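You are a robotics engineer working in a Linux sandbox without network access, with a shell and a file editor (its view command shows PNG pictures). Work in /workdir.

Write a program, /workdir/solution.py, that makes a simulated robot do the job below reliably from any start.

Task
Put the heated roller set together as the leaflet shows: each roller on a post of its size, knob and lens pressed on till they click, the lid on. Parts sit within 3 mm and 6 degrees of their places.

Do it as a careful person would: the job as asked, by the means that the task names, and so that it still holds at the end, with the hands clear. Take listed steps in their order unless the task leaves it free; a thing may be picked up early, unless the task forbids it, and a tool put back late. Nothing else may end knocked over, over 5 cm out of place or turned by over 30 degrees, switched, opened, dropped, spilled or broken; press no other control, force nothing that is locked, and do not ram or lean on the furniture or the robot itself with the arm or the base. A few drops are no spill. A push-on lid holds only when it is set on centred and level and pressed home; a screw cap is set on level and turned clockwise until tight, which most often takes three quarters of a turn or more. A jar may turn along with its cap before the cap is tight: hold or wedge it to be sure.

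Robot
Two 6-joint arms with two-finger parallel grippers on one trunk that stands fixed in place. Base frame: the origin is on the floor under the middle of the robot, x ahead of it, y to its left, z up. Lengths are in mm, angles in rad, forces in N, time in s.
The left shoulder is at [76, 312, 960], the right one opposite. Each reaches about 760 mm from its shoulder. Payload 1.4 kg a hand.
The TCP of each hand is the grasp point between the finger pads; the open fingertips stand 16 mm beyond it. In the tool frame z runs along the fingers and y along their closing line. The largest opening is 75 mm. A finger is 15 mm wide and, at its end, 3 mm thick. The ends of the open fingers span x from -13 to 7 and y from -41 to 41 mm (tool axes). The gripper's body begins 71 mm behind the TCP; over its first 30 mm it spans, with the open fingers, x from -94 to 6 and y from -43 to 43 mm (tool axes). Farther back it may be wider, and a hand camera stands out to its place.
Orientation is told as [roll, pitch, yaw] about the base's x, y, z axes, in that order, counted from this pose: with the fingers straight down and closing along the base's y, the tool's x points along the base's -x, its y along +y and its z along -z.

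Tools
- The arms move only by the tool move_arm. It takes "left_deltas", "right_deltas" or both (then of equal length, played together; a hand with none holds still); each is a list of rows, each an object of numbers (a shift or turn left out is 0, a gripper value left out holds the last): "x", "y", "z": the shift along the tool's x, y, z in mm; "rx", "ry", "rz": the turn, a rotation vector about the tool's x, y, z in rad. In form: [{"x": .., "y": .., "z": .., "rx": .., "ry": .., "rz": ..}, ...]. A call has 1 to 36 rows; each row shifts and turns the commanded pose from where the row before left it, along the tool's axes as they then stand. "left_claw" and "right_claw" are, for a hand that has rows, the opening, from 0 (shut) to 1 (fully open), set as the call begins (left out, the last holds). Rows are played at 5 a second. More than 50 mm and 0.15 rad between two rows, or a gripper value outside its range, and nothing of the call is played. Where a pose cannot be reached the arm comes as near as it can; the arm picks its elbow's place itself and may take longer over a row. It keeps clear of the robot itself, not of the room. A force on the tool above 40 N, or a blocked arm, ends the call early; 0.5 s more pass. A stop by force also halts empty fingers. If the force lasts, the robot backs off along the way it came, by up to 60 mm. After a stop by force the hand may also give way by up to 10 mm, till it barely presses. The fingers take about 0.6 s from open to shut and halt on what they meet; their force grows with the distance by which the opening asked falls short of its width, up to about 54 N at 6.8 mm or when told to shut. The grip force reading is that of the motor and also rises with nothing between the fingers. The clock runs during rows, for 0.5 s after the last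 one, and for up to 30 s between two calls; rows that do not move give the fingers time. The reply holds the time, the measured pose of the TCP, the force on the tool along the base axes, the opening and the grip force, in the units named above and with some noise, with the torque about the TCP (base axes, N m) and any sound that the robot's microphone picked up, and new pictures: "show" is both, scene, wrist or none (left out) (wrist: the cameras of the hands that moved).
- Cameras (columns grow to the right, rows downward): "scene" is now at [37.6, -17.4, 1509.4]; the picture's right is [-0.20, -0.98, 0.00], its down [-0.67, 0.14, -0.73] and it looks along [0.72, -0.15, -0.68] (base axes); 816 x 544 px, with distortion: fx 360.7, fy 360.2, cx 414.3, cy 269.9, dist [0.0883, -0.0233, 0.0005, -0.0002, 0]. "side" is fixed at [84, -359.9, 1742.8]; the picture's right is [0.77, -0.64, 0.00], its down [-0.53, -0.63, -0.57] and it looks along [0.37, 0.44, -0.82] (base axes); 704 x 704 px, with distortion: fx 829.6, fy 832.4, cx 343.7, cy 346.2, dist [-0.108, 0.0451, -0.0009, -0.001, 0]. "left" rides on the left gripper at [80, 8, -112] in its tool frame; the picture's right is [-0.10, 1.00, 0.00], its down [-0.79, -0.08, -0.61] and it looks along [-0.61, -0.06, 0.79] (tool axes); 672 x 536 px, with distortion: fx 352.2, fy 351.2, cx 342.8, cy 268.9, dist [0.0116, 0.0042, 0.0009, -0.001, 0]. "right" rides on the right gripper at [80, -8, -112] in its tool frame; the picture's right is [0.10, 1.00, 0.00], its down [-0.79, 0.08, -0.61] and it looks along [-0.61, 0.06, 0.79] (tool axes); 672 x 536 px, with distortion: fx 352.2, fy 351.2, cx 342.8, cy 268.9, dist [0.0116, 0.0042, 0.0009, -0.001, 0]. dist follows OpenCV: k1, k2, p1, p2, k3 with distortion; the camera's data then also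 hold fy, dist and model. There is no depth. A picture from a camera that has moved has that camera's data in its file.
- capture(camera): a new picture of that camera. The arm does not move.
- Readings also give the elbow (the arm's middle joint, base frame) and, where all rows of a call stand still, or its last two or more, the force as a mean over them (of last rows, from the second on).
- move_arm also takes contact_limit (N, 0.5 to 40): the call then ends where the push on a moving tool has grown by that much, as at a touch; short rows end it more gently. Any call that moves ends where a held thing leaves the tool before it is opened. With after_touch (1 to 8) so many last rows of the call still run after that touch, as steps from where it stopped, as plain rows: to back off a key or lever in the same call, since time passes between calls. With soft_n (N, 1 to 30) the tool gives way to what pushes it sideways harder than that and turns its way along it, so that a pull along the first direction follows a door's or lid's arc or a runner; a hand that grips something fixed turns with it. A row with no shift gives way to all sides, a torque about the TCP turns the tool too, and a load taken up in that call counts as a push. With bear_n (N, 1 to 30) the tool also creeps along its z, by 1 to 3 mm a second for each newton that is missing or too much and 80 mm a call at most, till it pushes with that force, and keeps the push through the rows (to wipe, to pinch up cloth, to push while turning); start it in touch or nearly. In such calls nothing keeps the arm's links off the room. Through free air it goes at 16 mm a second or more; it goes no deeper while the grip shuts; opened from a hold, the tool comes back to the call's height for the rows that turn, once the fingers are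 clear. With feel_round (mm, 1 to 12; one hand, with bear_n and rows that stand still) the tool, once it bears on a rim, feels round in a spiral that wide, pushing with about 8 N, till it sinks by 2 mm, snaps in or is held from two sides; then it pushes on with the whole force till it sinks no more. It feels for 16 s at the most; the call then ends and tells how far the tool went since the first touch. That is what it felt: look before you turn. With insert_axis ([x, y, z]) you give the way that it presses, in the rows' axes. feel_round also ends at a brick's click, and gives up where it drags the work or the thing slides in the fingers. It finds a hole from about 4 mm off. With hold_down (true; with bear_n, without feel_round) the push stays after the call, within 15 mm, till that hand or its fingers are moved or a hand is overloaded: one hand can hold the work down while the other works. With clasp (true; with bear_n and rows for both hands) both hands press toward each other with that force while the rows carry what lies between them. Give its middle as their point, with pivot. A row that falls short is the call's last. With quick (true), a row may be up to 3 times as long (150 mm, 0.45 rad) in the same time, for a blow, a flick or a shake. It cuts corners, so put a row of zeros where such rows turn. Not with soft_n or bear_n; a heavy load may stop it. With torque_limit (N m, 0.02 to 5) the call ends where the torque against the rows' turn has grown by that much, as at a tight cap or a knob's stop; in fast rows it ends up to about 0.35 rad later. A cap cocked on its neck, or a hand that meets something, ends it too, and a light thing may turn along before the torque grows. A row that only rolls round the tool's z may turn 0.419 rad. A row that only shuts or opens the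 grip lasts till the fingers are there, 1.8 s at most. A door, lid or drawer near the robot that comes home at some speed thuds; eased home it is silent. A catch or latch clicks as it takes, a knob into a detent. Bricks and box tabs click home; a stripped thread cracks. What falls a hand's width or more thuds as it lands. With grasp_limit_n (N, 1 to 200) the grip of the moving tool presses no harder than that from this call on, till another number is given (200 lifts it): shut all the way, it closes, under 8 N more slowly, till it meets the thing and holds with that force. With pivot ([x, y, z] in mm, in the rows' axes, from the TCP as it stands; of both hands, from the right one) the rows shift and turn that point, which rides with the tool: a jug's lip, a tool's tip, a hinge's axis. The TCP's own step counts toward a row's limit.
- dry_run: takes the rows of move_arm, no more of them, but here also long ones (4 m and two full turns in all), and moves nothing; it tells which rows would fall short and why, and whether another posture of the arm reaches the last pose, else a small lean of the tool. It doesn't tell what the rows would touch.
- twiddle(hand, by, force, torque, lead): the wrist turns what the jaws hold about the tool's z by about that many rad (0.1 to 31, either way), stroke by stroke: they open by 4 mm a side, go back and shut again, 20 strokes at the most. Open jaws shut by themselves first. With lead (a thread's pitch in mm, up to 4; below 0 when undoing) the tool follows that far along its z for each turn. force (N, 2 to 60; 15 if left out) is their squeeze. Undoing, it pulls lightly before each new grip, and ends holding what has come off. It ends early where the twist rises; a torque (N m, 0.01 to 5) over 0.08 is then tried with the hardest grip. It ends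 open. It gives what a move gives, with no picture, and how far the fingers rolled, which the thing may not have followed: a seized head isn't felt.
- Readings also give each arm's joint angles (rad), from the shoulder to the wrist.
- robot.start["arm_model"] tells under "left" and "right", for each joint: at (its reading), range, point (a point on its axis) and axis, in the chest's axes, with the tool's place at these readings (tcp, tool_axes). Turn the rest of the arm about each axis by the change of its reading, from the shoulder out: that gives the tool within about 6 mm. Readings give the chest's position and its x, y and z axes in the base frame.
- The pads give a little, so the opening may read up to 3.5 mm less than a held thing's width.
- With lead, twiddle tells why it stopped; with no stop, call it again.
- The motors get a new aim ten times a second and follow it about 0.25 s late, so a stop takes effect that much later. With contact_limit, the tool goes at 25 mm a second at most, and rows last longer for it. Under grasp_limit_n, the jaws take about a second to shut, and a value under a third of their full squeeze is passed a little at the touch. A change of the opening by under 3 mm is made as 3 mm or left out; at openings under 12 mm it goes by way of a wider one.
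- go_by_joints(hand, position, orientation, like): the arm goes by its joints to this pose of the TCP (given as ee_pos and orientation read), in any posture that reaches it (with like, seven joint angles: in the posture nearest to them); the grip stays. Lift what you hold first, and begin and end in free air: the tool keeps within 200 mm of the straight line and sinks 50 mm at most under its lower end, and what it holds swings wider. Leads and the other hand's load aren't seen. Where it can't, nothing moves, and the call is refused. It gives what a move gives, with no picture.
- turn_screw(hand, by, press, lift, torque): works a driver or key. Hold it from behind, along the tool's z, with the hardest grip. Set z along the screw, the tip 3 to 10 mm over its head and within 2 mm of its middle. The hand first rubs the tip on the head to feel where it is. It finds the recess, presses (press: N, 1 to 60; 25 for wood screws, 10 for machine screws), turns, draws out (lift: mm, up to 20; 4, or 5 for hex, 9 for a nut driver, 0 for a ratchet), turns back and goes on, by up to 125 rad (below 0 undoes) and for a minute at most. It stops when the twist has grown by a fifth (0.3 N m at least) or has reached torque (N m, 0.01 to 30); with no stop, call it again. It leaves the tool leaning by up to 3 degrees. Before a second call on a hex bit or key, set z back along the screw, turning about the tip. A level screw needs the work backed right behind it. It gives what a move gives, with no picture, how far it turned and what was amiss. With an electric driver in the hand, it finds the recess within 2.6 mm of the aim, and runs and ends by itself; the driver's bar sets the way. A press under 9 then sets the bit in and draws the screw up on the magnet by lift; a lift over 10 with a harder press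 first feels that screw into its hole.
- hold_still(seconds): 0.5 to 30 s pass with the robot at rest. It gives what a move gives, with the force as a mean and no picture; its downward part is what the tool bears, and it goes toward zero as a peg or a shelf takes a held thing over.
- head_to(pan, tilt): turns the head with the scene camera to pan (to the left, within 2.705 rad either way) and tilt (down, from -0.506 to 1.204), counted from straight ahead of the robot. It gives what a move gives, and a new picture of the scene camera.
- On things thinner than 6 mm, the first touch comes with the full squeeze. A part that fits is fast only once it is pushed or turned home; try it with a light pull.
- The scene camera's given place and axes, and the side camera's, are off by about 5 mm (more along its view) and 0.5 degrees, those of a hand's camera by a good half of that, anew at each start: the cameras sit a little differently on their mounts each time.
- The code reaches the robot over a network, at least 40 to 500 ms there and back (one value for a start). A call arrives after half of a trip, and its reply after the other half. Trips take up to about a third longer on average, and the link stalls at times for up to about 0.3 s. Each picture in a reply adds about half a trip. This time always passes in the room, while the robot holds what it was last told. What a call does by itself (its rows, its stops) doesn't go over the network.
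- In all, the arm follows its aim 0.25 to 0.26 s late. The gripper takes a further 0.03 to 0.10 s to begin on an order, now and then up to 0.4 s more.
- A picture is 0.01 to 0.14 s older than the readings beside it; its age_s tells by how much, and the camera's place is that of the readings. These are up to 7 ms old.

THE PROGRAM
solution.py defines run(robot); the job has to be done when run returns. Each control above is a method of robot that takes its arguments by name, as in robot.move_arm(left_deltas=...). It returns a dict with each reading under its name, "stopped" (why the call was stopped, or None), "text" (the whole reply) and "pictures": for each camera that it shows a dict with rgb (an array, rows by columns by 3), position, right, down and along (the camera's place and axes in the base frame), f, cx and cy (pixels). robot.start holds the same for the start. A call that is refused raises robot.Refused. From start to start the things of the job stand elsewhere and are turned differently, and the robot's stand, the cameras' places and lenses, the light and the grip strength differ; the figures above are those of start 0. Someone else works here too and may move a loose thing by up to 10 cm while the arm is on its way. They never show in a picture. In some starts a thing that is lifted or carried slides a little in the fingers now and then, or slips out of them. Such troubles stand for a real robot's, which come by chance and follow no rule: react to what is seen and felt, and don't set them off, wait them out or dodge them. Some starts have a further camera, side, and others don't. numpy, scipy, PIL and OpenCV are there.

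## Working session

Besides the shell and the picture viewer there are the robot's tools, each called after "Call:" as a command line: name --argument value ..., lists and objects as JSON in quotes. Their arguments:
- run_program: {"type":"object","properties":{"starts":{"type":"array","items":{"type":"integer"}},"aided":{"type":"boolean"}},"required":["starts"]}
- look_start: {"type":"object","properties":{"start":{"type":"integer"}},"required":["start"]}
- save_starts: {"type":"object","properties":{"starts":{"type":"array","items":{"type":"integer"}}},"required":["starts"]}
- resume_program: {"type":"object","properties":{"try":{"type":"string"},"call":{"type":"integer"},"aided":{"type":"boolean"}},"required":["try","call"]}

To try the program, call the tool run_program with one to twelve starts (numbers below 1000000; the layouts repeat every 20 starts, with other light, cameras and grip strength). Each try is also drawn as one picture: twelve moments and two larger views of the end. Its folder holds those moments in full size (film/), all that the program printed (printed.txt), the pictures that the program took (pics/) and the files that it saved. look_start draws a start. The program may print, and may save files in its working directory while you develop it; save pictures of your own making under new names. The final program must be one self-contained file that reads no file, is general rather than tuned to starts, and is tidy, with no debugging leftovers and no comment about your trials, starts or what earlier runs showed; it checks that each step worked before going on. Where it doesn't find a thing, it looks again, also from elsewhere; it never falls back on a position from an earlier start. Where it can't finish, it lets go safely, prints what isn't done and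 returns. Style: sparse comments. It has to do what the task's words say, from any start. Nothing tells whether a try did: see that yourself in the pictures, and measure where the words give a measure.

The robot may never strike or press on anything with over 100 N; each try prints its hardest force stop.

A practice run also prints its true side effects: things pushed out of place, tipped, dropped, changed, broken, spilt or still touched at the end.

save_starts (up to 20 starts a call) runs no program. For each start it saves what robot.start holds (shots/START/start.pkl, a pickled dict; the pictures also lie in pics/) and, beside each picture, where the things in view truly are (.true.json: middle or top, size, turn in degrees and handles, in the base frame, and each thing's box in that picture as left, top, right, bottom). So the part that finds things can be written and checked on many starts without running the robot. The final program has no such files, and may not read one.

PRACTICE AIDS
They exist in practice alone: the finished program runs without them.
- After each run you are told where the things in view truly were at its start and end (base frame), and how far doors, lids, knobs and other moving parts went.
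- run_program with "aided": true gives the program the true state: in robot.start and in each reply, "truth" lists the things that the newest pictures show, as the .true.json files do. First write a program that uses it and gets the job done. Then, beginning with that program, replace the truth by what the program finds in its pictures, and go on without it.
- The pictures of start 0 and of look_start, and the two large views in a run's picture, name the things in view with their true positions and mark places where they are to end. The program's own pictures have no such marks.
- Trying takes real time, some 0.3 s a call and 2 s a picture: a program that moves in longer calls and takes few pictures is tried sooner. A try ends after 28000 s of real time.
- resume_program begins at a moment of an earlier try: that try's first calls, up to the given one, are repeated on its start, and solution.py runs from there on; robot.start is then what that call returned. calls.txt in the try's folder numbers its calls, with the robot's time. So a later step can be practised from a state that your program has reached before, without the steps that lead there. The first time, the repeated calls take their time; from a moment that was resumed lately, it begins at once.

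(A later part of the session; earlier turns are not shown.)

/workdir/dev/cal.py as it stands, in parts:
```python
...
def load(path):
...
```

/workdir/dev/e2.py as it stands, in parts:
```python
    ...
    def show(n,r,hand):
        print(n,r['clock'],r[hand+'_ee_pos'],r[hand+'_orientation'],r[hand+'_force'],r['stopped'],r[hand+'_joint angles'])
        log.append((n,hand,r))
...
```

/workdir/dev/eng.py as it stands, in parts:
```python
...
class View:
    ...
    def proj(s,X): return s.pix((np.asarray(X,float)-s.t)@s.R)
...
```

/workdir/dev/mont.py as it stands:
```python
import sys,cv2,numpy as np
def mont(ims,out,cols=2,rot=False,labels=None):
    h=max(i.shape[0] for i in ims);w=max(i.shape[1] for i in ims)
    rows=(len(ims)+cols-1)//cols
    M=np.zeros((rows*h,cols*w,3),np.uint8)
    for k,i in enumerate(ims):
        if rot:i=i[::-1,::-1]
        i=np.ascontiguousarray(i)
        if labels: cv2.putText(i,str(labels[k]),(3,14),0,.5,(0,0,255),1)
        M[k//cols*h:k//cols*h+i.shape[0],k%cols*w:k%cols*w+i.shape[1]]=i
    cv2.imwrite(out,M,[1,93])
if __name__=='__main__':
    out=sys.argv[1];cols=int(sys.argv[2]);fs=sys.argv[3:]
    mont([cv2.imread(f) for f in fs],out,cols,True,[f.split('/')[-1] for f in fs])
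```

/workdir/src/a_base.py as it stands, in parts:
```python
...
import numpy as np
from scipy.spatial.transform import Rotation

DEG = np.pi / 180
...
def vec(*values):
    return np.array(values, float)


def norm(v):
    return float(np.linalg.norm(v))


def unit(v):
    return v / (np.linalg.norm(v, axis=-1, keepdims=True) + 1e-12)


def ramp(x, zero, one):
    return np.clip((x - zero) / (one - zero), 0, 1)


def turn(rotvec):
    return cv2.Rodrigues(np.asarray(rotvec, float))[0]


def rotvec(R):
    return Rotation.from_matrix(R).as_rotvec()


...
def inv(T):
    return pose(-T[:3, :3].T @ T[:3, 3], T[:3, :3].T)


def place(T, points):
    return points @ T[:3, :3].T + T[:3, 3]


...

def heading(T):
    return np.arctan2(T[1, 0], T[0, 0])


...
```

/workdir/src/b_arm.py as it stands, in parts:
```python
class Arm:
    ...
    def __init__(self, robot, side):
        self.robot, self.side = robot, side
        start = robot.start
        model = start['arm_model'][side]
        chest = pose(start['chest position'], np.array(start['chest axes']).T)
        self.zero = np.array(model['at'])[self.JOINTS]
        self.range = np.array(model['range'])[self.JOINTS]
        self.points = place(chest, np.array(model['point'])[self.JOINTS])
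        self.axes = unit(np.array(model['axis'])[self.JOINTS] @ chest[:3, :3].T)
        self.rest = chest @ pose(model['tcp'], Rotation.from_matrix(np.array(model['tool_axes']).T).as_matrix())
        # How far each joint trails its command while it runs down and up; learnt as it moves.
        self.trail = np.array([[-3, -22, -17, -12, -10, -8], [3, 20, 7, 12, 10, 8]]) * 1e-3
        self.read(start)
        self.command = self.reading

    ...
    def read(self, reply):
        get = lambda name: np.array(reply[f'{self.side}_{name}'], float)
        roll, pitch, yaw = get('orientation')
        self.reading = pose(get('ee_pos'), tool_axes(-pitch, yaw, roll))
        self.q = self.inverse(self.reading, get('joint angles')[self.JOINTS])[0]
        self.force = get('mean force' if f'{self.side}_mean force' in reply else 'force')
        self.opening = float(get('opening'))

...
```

View /workdir/v/a.jpg

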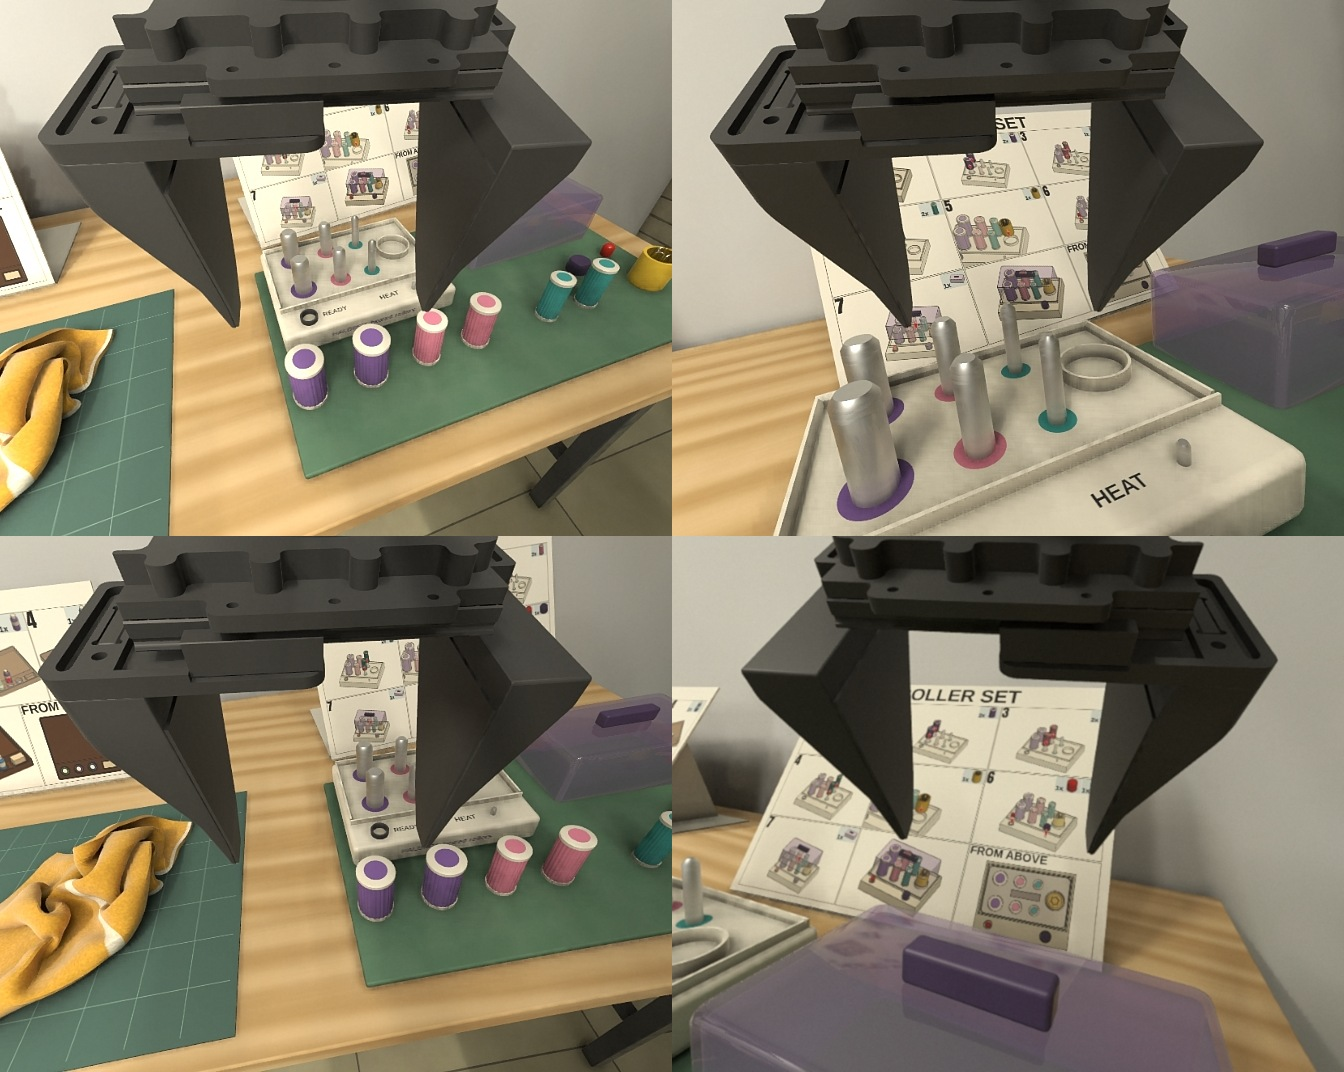

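```bash
cd /workdir/dev; python3 - <<'E'
from cal import *
D,V=pickle.load(open('cal.pkl','rb'))
ims=[]
for i in(42+30,42+31,31):
    v=V[i]
    for P,r in(([553,-140,757],26),([563,-200,757],18),([503,-197,775],40)):
        u=v.proj(P);d=np.linalg.norm(P-v.t);w=r*352/d*1.1
        M=np.array([[w/200,0,u[0]-w],[0,w/200,u[1]-w]])
        ims.append(cv2.warpAffine(v.rgb[:,:,::-1],M,(400,400),flags=cv2.INTER_CUBIC|cv2.WARP_INVERSE_MAP))
mont(ims,'../v/a.jpg',3,True)
E
```

```text
(no output)
```

View /workdir/v/a.jpg

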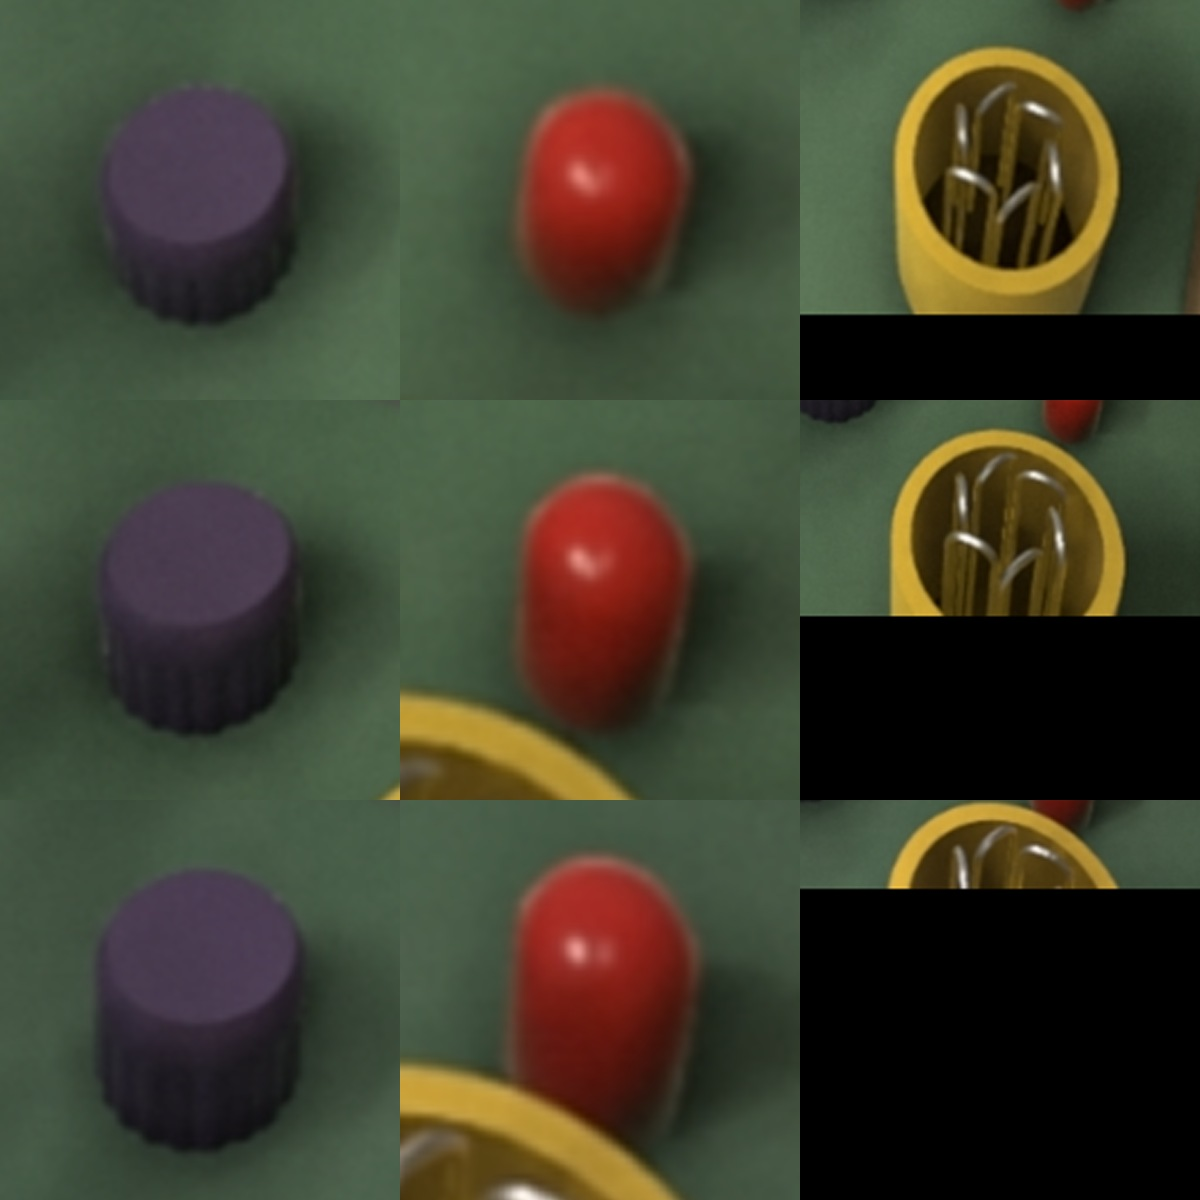

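```bash
cd /workdir/src; python3 - <<'E'
s=open('a_base.py').read()
s=s.replace("from scipy.spatial.transform import Rotation\n","from scipy.spatial import ConvexHull\nfrom scipy.spatial.transform import Rotation\n")
s=s.replace('''def heading(T):''','''def adjoint(T):
    """Carries a small shift and turn from the frame T into the frame that T is given in."""
    A = np.zeros((6, 6))
    A[:3, :3] = A[3:, 3:] = T[:3, :3]
    A[:3, 3:] = np.cross(T[:3, 3], T[:3, :3].T).T
    return A


def heading(T):''')
open('a_base.py','w').write(s)
E
cat > c_shapes.py <<'E'
class Solid:
    """A convex piece of a thing. Its colour tells how its outline shows in a picture."""

    def __init__(self, corners, colour=None):
        self.corners, self.colour = np.array(corners, float), colour
        hull = ConvexHull(self.corners)
        self.planes = np.unique(hull.equations.round(4), axis=0)
        face, corner = np.nonzero(hull.neighbors > np.arange(len(hull.neighbors))[:, None])
        sides = hull.equations[np.c_[face, hull.neighbors[face, corner]]]
        ends = hull.simplices[face[:, None], (corner[:, None] + [1, 2]) % 3]
        sharp = (sides[:, 0, :3] * sides[:, 1, :3]).sum(1) < .9999
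        self.sides, self.edges = sides[sharp], self.corners[ends[sharp]]
        self.middle = (self.corners.min(0) + self.corners.max(0)) / 2
        self.radius = np.linalg.norm(self.corners - self.middle, axis=1).max()

    def outline(self, eye, step):
        """Points on the outline as seen from the eye, their tangents and their ways out."""
        facing = self.sides[..., :3] @ eye + self.sides[..., 3] > 0
        rim = facing[:, 0] != facing[:, 1]
        first, along = self.edges[rim, 0], self.edges[rim, 1] - self.edges[rim, 0]
        length = np.linalg.norm(along, axis=1)
        run = np.cumsum(length)
        marks = np.arange(step / 2, length.sum(), step)
        k = np.searchsorted(run, marks)
        points = first[k] + along[k] * (1 - (run[k] - marks) / length[k])[:, None]
        return points, unit(along[k]), unit(points - self.middle)

    def hides(self, points, eye, margin):
        ray = points - eye
        share = np.clip(ray @ (self.middle - eye) / (ray * ray).sum(1), 0, 1)
        near = np.linalg.norm(eye + share[:, None] * ray - self.middle, axis=1) < self.radius + 2
        start = self.planes[:, :3] @ eye + self.planes[:, 3] - margin[near, None]
        slope = ray[near] @ self.planes[:, :3].T + 1e-12
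        meet = -start / slope
        enter = np.where(slope < 0, meet, 0).max(1, initial=0)
        leave = np.where(slope > 0, meet, 1).min(1, initial=1)
        near[near] = (leave > enter) & (enter > 0)
        return near

    def gap(self, points):
        return (points @ self.planes[:, :3].T + self.planes[:, 3]).max(1)

    def skin(self, step):
        """Points all over the surface."""
        axes = [np.linspace(a, b, int((b - a) / step) + 2) for a, b in zip(self.corners.min(0), self.corners.max(0))]
        grid = np.stack(np.meshgrid(*axes), -1).reshape(-1, 3)
        gap = self.gap(grid)
        ridges = [np.linspace(a, b, int(norm(b - a) / step) + 2) for a, b in self.edges]
        return np.unique(np.vstack([grid[(gap < .1) & (gap > -step / 2)], *ridges]).round(1), axis=0)


def lathe(profile, colour=None, at=(0, 0, 0), sides=32):
    angles = np.arange(sides) * 2 * np.pi / sides
    return Solid([vec(r * np.cos(a), r * np.sin(a), z) + at for r, z in profile for a in angles], colour)


def drum(radius, low, high, colour=None, at=(0, 0, 0)):
    return lathe([(radius, low), (radius, high)], colour, at)


def block(xs, ys, zs, colour=None, bevel=0.):
    inner = [(a + bevel, b - bevel) for a, b in (xs, ys, zs)]
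    ways = unit(np.stack(np.meshgrid(*[[0, 1]] * 3), -1).reshape(-1, 3)[1:]) * bevel
    return Solid([vec(inner[0][i], inner[1][j], inner[2][k]) + way * (2 * vec(i, j, k) - 1)
                  for i in (0, 1) for j in (0, 1) for k in (0, 1) for way in ways], colour)


# The set's measures. Each thing's origin is the middle of its foot; the heater's x points from its panel back.
DECK, POST_TOP, ROLLER_TOP = 36., 86., 63.
SIZES = {  # colour; radius of flange, body, cap mark, post and ring mark; the posts' y
    'large': ('purple', 19., 18.2, 11.3, 11., 16.8, 68.),
    'medium': ('pink', 15.5, 14.7, 9.2, 8., 13.3, 18.),
    'small': ('teal', 12.5, 11.7, 7.3, 5., 10.2, -26.)}
POST_ROWS = (46., -14.)
SOCKET, SHAFT, CUP_RING, LID_SEAT = vec(-65, 75, DECK), vec(-65, -60, DECK), vec(16, -70, DECK), vec(16, 0, DECK)


def heater_shape():
    solids = [block((-84, 84), (-110, 110), (0, DECK), None, 5), drum(10.4, 0, 5.8, 'black', SOCKET),
              lathe([(3, 0), (3, 7), (1.5, 10)], 'dark', SHAFT)]
    for colour, _, _, _, post, mark, y in SIZES.values():
        for x in POST_ROWS:
            solids += [drum(mark, 0, .1, colour, (x, y, DECK)),
                       lathe([(post, DECK), (post, POST_TOP - 6), (post - 3, POST_TOP)], 'any', (x, y, 0))]
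    for x, y in ((-62, 105.5), (62, 105.5), (62, -105.5), (-62, -105.5)):
        wall = (x, x - np.sign(x) * 2.5, y, -y) if x * y > 0 else (x, -x, y, y - np.sign(y) * 2.5)
        solids.append(block(sorted(LID_SEAT[0] + vec(*wall[:2])), sorted(wall[2:]), (DECK, DECK + 6.7)))
    return solids


def roller_shape(size):
    colour, flange, body, mark = SIZES[size][:4]
    return [drum(body, 3, 58.5, colour), drum(mark, ROLLER_TOP, ROLLER_TOP + .1, colour),
            drum(flange, 58.5, ROLLER_TOP, 'white'), drum(flange, 0, 3, 'white')]


def cup_shape():
    return [lathe([(17, 0), (19, 3), (19, 45)], 'yellow'), drum(12, 45, 53)]


def knob_shape():
    return [lathe([(12.7, 0), (12.7, 17), (12, 18)], 'violet')]


def lens_shape():
    return [lathe([(4, 0), (7, 6), (7, 13.5), (6.2, 16.3), (4.2, 18.5), (1.5, 19.5)], 'red')]


def lid_shape():
    return [block((-57, 57), (-100, 100), (0, 74), 'violet', 2), block((-7, 7), (-34, 34), (74, 90), 'dark', 1.5)]


def finger_shape(side):
    """In tool axes, from the inner face."""
    cuts = [[(x, side * y, z) for x in (7, far) for y in (0, thick)]
            for z, far, thick in ((16, -4, 2.8), (-15.5, -32, 8.2), (-53, -62, 24.5))]
    return [Solid(cuts[0] + cuts[1], 'dark'), Solid(cuts[1] + cuts[2]),
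            block((-70, 8), sorted((0, side * 32)), (-80, -53))]


def palm_shape(camera):
    return [block((-94, 8), (-45, 45), (-101, -56)), block((-94, 35), (-50, 50), (-200, -101)),
            Solid([camera + 24 * unit(vec(i, j, k)) for i in (-1, 0, 1) for j in (-1, 0, 1) for k in (-1, 0, 1)]
                  + [vec(20, y, z) for y in (-20, 20) for z in (-100, -150)])]


E
cat > d_view.py <<'E'
HUES = {  # hue, half its width, and the saturations between which it comes to count
    'purple': (260, 28, .2, .3), 'pink': (338, 17, .2, .3), 'teal': (177, 16, .3, .42), 'yellow': (43, 9, .52, .64),
    'red': (2, 16, .55, .7), 'violet': (262, 55, .07, .13)}
SHADES = ('dark', 'any')


def member(rgb, colour):
    """How much each white-balanced pixel is of this colour, from 0 to 1."""
    hsv = cv2.cvtColor(np.ascontiguousarray(rgb, np.float32).reshape(1, -1, 3), cv2.COLOR_RGB2HSV)
    hue, sat, value = hsv[0].T.reshape(3, *rgb.shape[:-1])
    if colour == 'white':
        return ramp(sat, .27, .15) * ramp(value, .3, .45)
    if colour == 'black':
        return ramp(value, .42, .3) * ramp(sat, .3, .2)
    middle, width, pale, full = HUES[colour]
    off = abs((hue - middle + 180) % 360 - 180)
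    return ramp(off, width * 1.25, width * .75) * ramp(sat, pale, full) * ramp(value, .06, .12)


def camera_pose(picture):
    U, _, V = np.linalg.svd(np.array([picture['right'], picture['down'], picture['along']], float).T)
    return pose(picture['position'], U @ V)


class View:
    """A picture, with the frame of the camera that took it."""

    def __init__(self, picture, camera):
        self.camera = camera
        self.focal = vec(picture['f'], picture.get('fy', picture['f']))
        self.centre = vec(picture['cx'], picture['cy'])
        self.dist = vec(*picture.get('dist', [0] * 5))
        rgb = picture['rgb']
        self.size = vec(*rgb.shape[1::-1])
        small = cv2.resize(rgb, None, fx=.25, fy=.25, interpolation=cv2.INTER_AREA).reshape(-1, 3) + np.float32(1)
        low, high = small.min(1), small.max(1)
        grey = (low > .62 * high) & (high < 250)
        white = np.median(small[grey & (low >= np.percentile(low[grey], 88))], 0)
        camera.casts.append(white / white[1])
        white = np.median(camera.casts, 0) * max(white[1], 150)
        self.image = cv2.GaussianBlur((rgb / white).astype(np.float32), (0, 0), .7)
        self.maps = {}

    def project(self, points):
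        local = place(inv(self.camera.pose), points)
        x, y = np.moveaxis(local[..., :2] / np.maximum(local[..., 2:], 1), -1, 0)
        r = np.minimum(x * x + y * y, 2)
        k1, k2, p1, p2, k3 = self.dist
        gain = 1 + r * (k1 + r * (k2 + r * k3))
        bent = [x * gain + 2 * p1 * x * y + p2 * (r + 2 * x * x), y * gain + 2 * p2 * x * y + p1 * (r + 2 * y * y)]
        return np.stack(bent, -1) * self.focal + self.centre

    def rays(self, pixels):
        flat = ((pixels - self.centre) / self.focal).reshape(-1, 1, 2)
        flat = cv2.undistortPoints(flat, np.eye(3), self.dist)[:, 0]
        return np.c_[flat, np.ones(len(flat))] @ self.camera.pose[:3, :3].T

    def shows(self, pixels, border=5):
        return ((pixels > border) & (pixels < self.size - border - 1)).all(-1)

    def share(self, colour):
        if colour not in self.maps:
            self.maps[colour] = member(self.image, colour).astype(np.float32)
        return self.maps[colour]

    def blobs(self, colour, least=6):
        """The rays to the patches of a colour, the largest first."""
        mask = cv2.morphologyEx(np.uint8(self.share(colour) > .5), cv2.MORPH_OPEN, np.ones((2, 2)))
        _, _, stats, middles = cv2.connectedComponentsWithStats(mask)
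        order = [k for k in 1 + np.argsort(-stats[1:, 4]) if stats[k, 4] >= least][:12]
        return self.rays(middles[order] - .5) if order else np.zeros((0, 3))

    def sample(self, image, pixels):
        return cv2.remap(image, pixels.astype(np.float32), None, cv2.INTER_LINEAR)

    def likeness(self, edges, moves, depth):
        """For each move of the edges: how far their colours then lie inside them and not outside."""
        points = np.einsum('mij,nj->mni', moves[:, :3, :3], edges.points) + moves[:, None, :3, 3]
        pixels = self.project(points)
        across = edges.normals * np.maximum(depth * edges.scale, 1.3)[:, None]
        total = np.zeros(len(moves))
        for colour in set(edges.colours):
            these, share = edges.colours == colour, self.share(colour)
            inside = self.sample(share, pixels[:, these] - across[these])
            outside = self.sample(share, pixels[:, these] + across[these])
            total += (inside * (1 - outside)).sum(1)
        return total

    def seek(self, edges, reach):
        """Searches across each edge for the step that its colour makes; gives its offset and its weight."""
        steps = np.arange(-np.ceil(reach.max()) - 3, np.ceil(reach.max()) + 3.1, .5)
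        pixels = edges.pixels[:, None] + steps[:, None] * edges.normals[:, None]
        aside = 1.2 * edges.normals[:, None, ::-1] * [1, -1]
        line = sum(self.sample(self.image, pixels + k * aside) for k in (-1, 0, 1)) / 3
        slope = np.linalg.norm(line[:, 2:] - line[:, :-2], axis=2)
        inside, outside, steps = line[:, 1:-9], line[:, 9:-1], steps[5:-5]
        before, here, after = slope[:, 3:-5], slope[:, 4:-4], slope[:, 5:-3]
        light_in, light_out = inside.mean(2), outside.mean(2)
        contrast = here / (light_in + light_out + .15)
        score = (here >= before) * (here > after) * (contrast > .015) * contrast / (contrast + .05)
        score *= self.shows(pixels[:, 5:-5], 3) * (abs(steps) <= reach[:, None])
        for colour in set(edges.colours) - {'any'}:
            these = edges.colours == colour
            if colour == 'dark':
                score[these] *= ramp((light_out - light_in) / (light_in + light_out + .01), .01, .08)[these]
            else:
                score[these] *= ramp(member(inside[these], colour) - member(outside[these], colour), .05, .5)
        best = (score * np.exp(-1.4 * (steps / reach[:, None]) ** 2)).argmax(1)
        at = np.arange(len(best)), best
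        bend = np.minimum(before[at] - 2 * here[at] + after[at], -1e-6)
        return steps[best] + np.clip(.25 * (before[at] - after[at]) / bend, -.5, .5), score[at]


class Edges:
    """The points of some things' outlines that a view should show."""

    def __init__(self, view, things, others=(), spacing=4.):
        eye = view.camera.pose[:3, 3]
        poses = {thing: thing.pose for thing in (*things, *others)}
        rows, solids = [np.zeros((0, 11))], []
        for k, thing in enumerate(things):
            T = poses[thing]
            local = place(inv(T), eye)
            for solid in thing.solids:
                if solid.colour:
                    step = spacing * norm(solid.middle - local) / view.focal[0]
                    points, along, out = solid.outline(local, min(step, solid.radius / 3))
                    rows.append(np.c_[place(T, points), along @ T[:3, :3].T, out @ T[:3, :3].T,
                                      np.tile([k, len(solids)], (len(points), 1))])
                    solids.append(solid)
        rows = np.vstack(rows)
        self.whole = np.bincount(rows[:, 9].astype(int), minlength=len(things))
        depth = place(inv(view.camera.pose), rows[:, :3])[:, 2]
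        rows = rows[(depth > 25) & view.shows(view.project(rows[:, :3]))]
        for thing, T in poses.items():
            local, points = place(inv(T), eye), place(inv(T), rows[:, :3])
            own = rows[:, 9] == (things.index(thing) if thing in things else -1)
            margin, hidden = np.where(own, -.3, 1.), np.zeros(len(rows), bool)
            for solid in thing.solids:
                hidden |= solid.hides(points, local, margin)
            rows = rows[~hidden]
        self.points, self.owner = rows[:, :3], rows[:, 9].astype(int)
        self.solids = rows[:, 10].astype(int)
        self.colours = np.array([solid.colour for solid in solids], 'U6')[self.solids]
        self.pixels = view.project(self.points)
        self.scale = view.focal[0] / np.linalg.norm(self.points - eye, axis=1)
        normals = unit(view.project(self.points + .1 * rows[:, 3:6]) - self.pixels)[:, ::-1] * [1, -1]
        out = view.project(self.points + .1 * rows[:, 6:9]) - self.pixels
        self.normals = normals * np.sign((out * normals).sum(1))[:, None]

    def keep(self, these):
        for name in ('points', 'owner', 'solids', 'colours', 'pixels', 'scale', 'normals'):
            setattr(self, name, getattr(self, name)[these])
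        return self

    def tinted(self):
        return self.keep(np.isin(self.colours, list(HUES)))


E
cat > e_world.py <<'E'
class Frame:
    """A pose T on a parent frame, or on a base that the robot reports; with solids it is a thing."""

    def __init__(self, world, parent=None, T=np.eye(4), doubt=0., solids=(), name=''):
        self.parent, self.T, self.solids, self.name = parent, T, solids, name
        self.base = np.eye(4)
        self.known = True
        self.casts = []
        self.slot = slice(len(world.cov), len(world.cov) + 6)
        world.frames.append(self)
        world.cov = np.pad(world.cov, (0, 6))
        world.loosen(self, doubt)

    @property
    def pose(self):
        return (self.parent.pose if self.parent else self.base) @ self.T

    @property
    def at(self):
        return self.pose[:3, 3]


def spread(shift, angle):
    """Standard deviations for a frame; each may be one number or three, and angles are in degrees."""
    return np.r_[np.ones(3) * shift, np.ones(3) * angle * DEG]


class World:
    """Keeps all frames in one Kalman filter and fits them to the outlines in pictures."""

    def __init__(self):
        self.frames, self.cov = [], np.zeros((0, 0))
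        self.seen = {}

    def things(self):
        return [frame for frame in self.frames if frame.solids and frame.known]

    def loosen(self, frame, doubt):
        self.cov[frame.slot, frame.slot] += np.eye(6) * np.square(doubt)

    def put(self, frame, parent, T, doubt):
        frame.parent, frame.T, frame.known = parent, T, True
        self.cov[frame.slot] = self.cov[:, frame.slot] = 0
        self.loosen(frame, doubt)

    def relative(self, frame, other):
        """How the filter's state moves a frame against another, in the first one's axes."""
        A = np.zeros((6, len(self.cov)))
        back = inv(frame.pose)
        for link, sign in ((frame, 1), (other, -1)):
            while link:
                A[:, link.slot] += sign * adjoint(back @ link.pose)
                link = link.parent
        return A

    def doubt(self, frame, other):
        A = self.relative(frame, other)
        return np.sqrt(np.maximum(np.diag(A @ self.cov @ A.T), 0))

    def attach(self, frame, parent):
        F = np.eye(len(self.cov))
        F[frame.slot] = self.relative(frame, parent)
        self.cov = F @ self.cov @ F.T
        frame.parent, frame.T = parent, inv(parent.pose) @ frame.pose

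    def tell(self, frame, parent, T, doubt):
        """Takes in that a frame lies about at T on another."""
        error = inv(parent.pose @ T) @ frame.pose
        A = self.relative(frame, parent)
        gain = self.cov @ A.T @ np.linalg.inv(A @ self.cov @ A.T + np.diag(np.square(doubt)))
        self.step([each.T for each in self.frames], -gain @ np.r_[error[:3, 3], rotvec(error[:3, :3])])
        self.cov = self.cov - gain @ A @ self.cov

    def step(self, poses, change):
        for frame, T in zip(self.frames, poses):
            frame.T = T @ pose(change[frame.slot][:3], turn(change[frame.slot][3:]))

    def save(self):
        return [(frame.parent, frame.T, frame.known) for frame in self.frames], self.cov.copy()

    def restore(self, saved):
        for frame, state in zip(self.frames, saved[0]):
            frame.parent, frame.T, frame.known = state
        self.cov = saved[1].copy()

    def gradients(self, view, edges, things):
        """How far each edge moves across itself, in pixels, when its thing moves in its own axes."""
        camera = view.camera.pose
        local = place(inv(camera), edges.points)
        across = edges.normals * view.focal / local[:, 2:]
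        pull = np.c_[across, -(across * local[:, :2]).sum(1) / local[:, 2]] @ camera[:3, :3].T
        T = np.array([thing.pose for thing in things])[edges.owner]
        return np.hstack([np.einsum('ni,nij->nj', v, T[:, :3, :3])
                          for v in (pull, np.cross(edges.points - T[:, :3, 3], pull))])

    def fit(self, view, skip=()):
        """Draws the frames towards the picture, first by colour from afar and then by all edges."""
        things = [thing for thing in self.things() if thing not in skip]
        poses, change = [frame.T for frame in self.frames], np.zeros(len(self.cov))
        floor = np.diag(spread(.25, .2) ** 2)
        cov = self.cov
        for limit in (22, 13, 8, 5, 3, 2):
            edges = Edges(view, things, skip, 7 if limit > 3 else 4)
            if not len(edges.points):
                break
            links = [self.relative(thing, view.camera) for thing in things]
            J = self.gradients(view, edges, things)
            prior = np.array([A @ self.cov @ A.T for A in links])[edges.owner]
            reach = np.minimum(2 + 3.5 * np.sqrt(np.einsum('ni,nij,nj->n', J, prior, J)), limit)
            if limit > 5 and reach.max() < limit * .7:
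                continue
            offset, score = view.seek(edges, reach)
            score *= (score > .1) * ((edges.colours != 'any') | (reach < 5.5))
            A = np.vstack([links[k] for k in np.unique(edges.owner)])
            first = change
            for _ in range(4):
                H, pull = np.zeros((len(A), len(A))), np.zeros(len(A))
                for n, k in enumerate(np.unique(edges.owner)):
                    these, rows = edges.owner == k, slice(6 * n, 6 * n + 6)
                    miss = offset[these] - J[these] @ (links[k] @ (change - first))
                    weight = score[these] / (1 + (4 * miss / reach[these]) ** 2) / (reach[these] / 3) ** 2
                    own = J[these].T @ (J[these] * weight[:, None])
                    cap = np.linalg.inv(np.eye(6) + own @ floor)
                    H[rows, rows], pull[rows] = cap @ own, cap @ (J[these].T @ (weight * miss))
                gain = self.cov @ A.T @ np.linalg.inv(np.eye(len(A)) + H @ A @ self.cov @ A.T)
                change = gain @ (pull + H @ A @ change)
            self.step(poses, change)
            cov = self.cov - gain @ H @ A @ self.cov
        self.cov = (cov + cov.T) / 2
        self.seen = self.match(view, things, skip)

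    def match(self, view, things, others):
        """For each thing: how many of its telling edges are in view, and the share that is found in place."""
        edges = Edges(view, things, others)
        edges.keep(~np.isin(edges.colours, ['any', 'white']))
        if not len(edges.points):
            return {}
        offset, score = view.seek(edges, np.full(len(edges.points), 2.5))
        found = (score > .1) & (abs(offset) < np.maximum(1.2, .5 * edges.scale))
        return {things[k]: ((edges.owner == k).sum(), found[edges.owner == k].mean()) for k in np.unique(edges.owner)}

    def missing(self):
        return [thing for thing, (count, share) in self.seen.items() if count >= 14 and share < .3]

    def found(self):
        return sum(count * share for count, share in self.seen.values())


E
```

```text
(no output)
```

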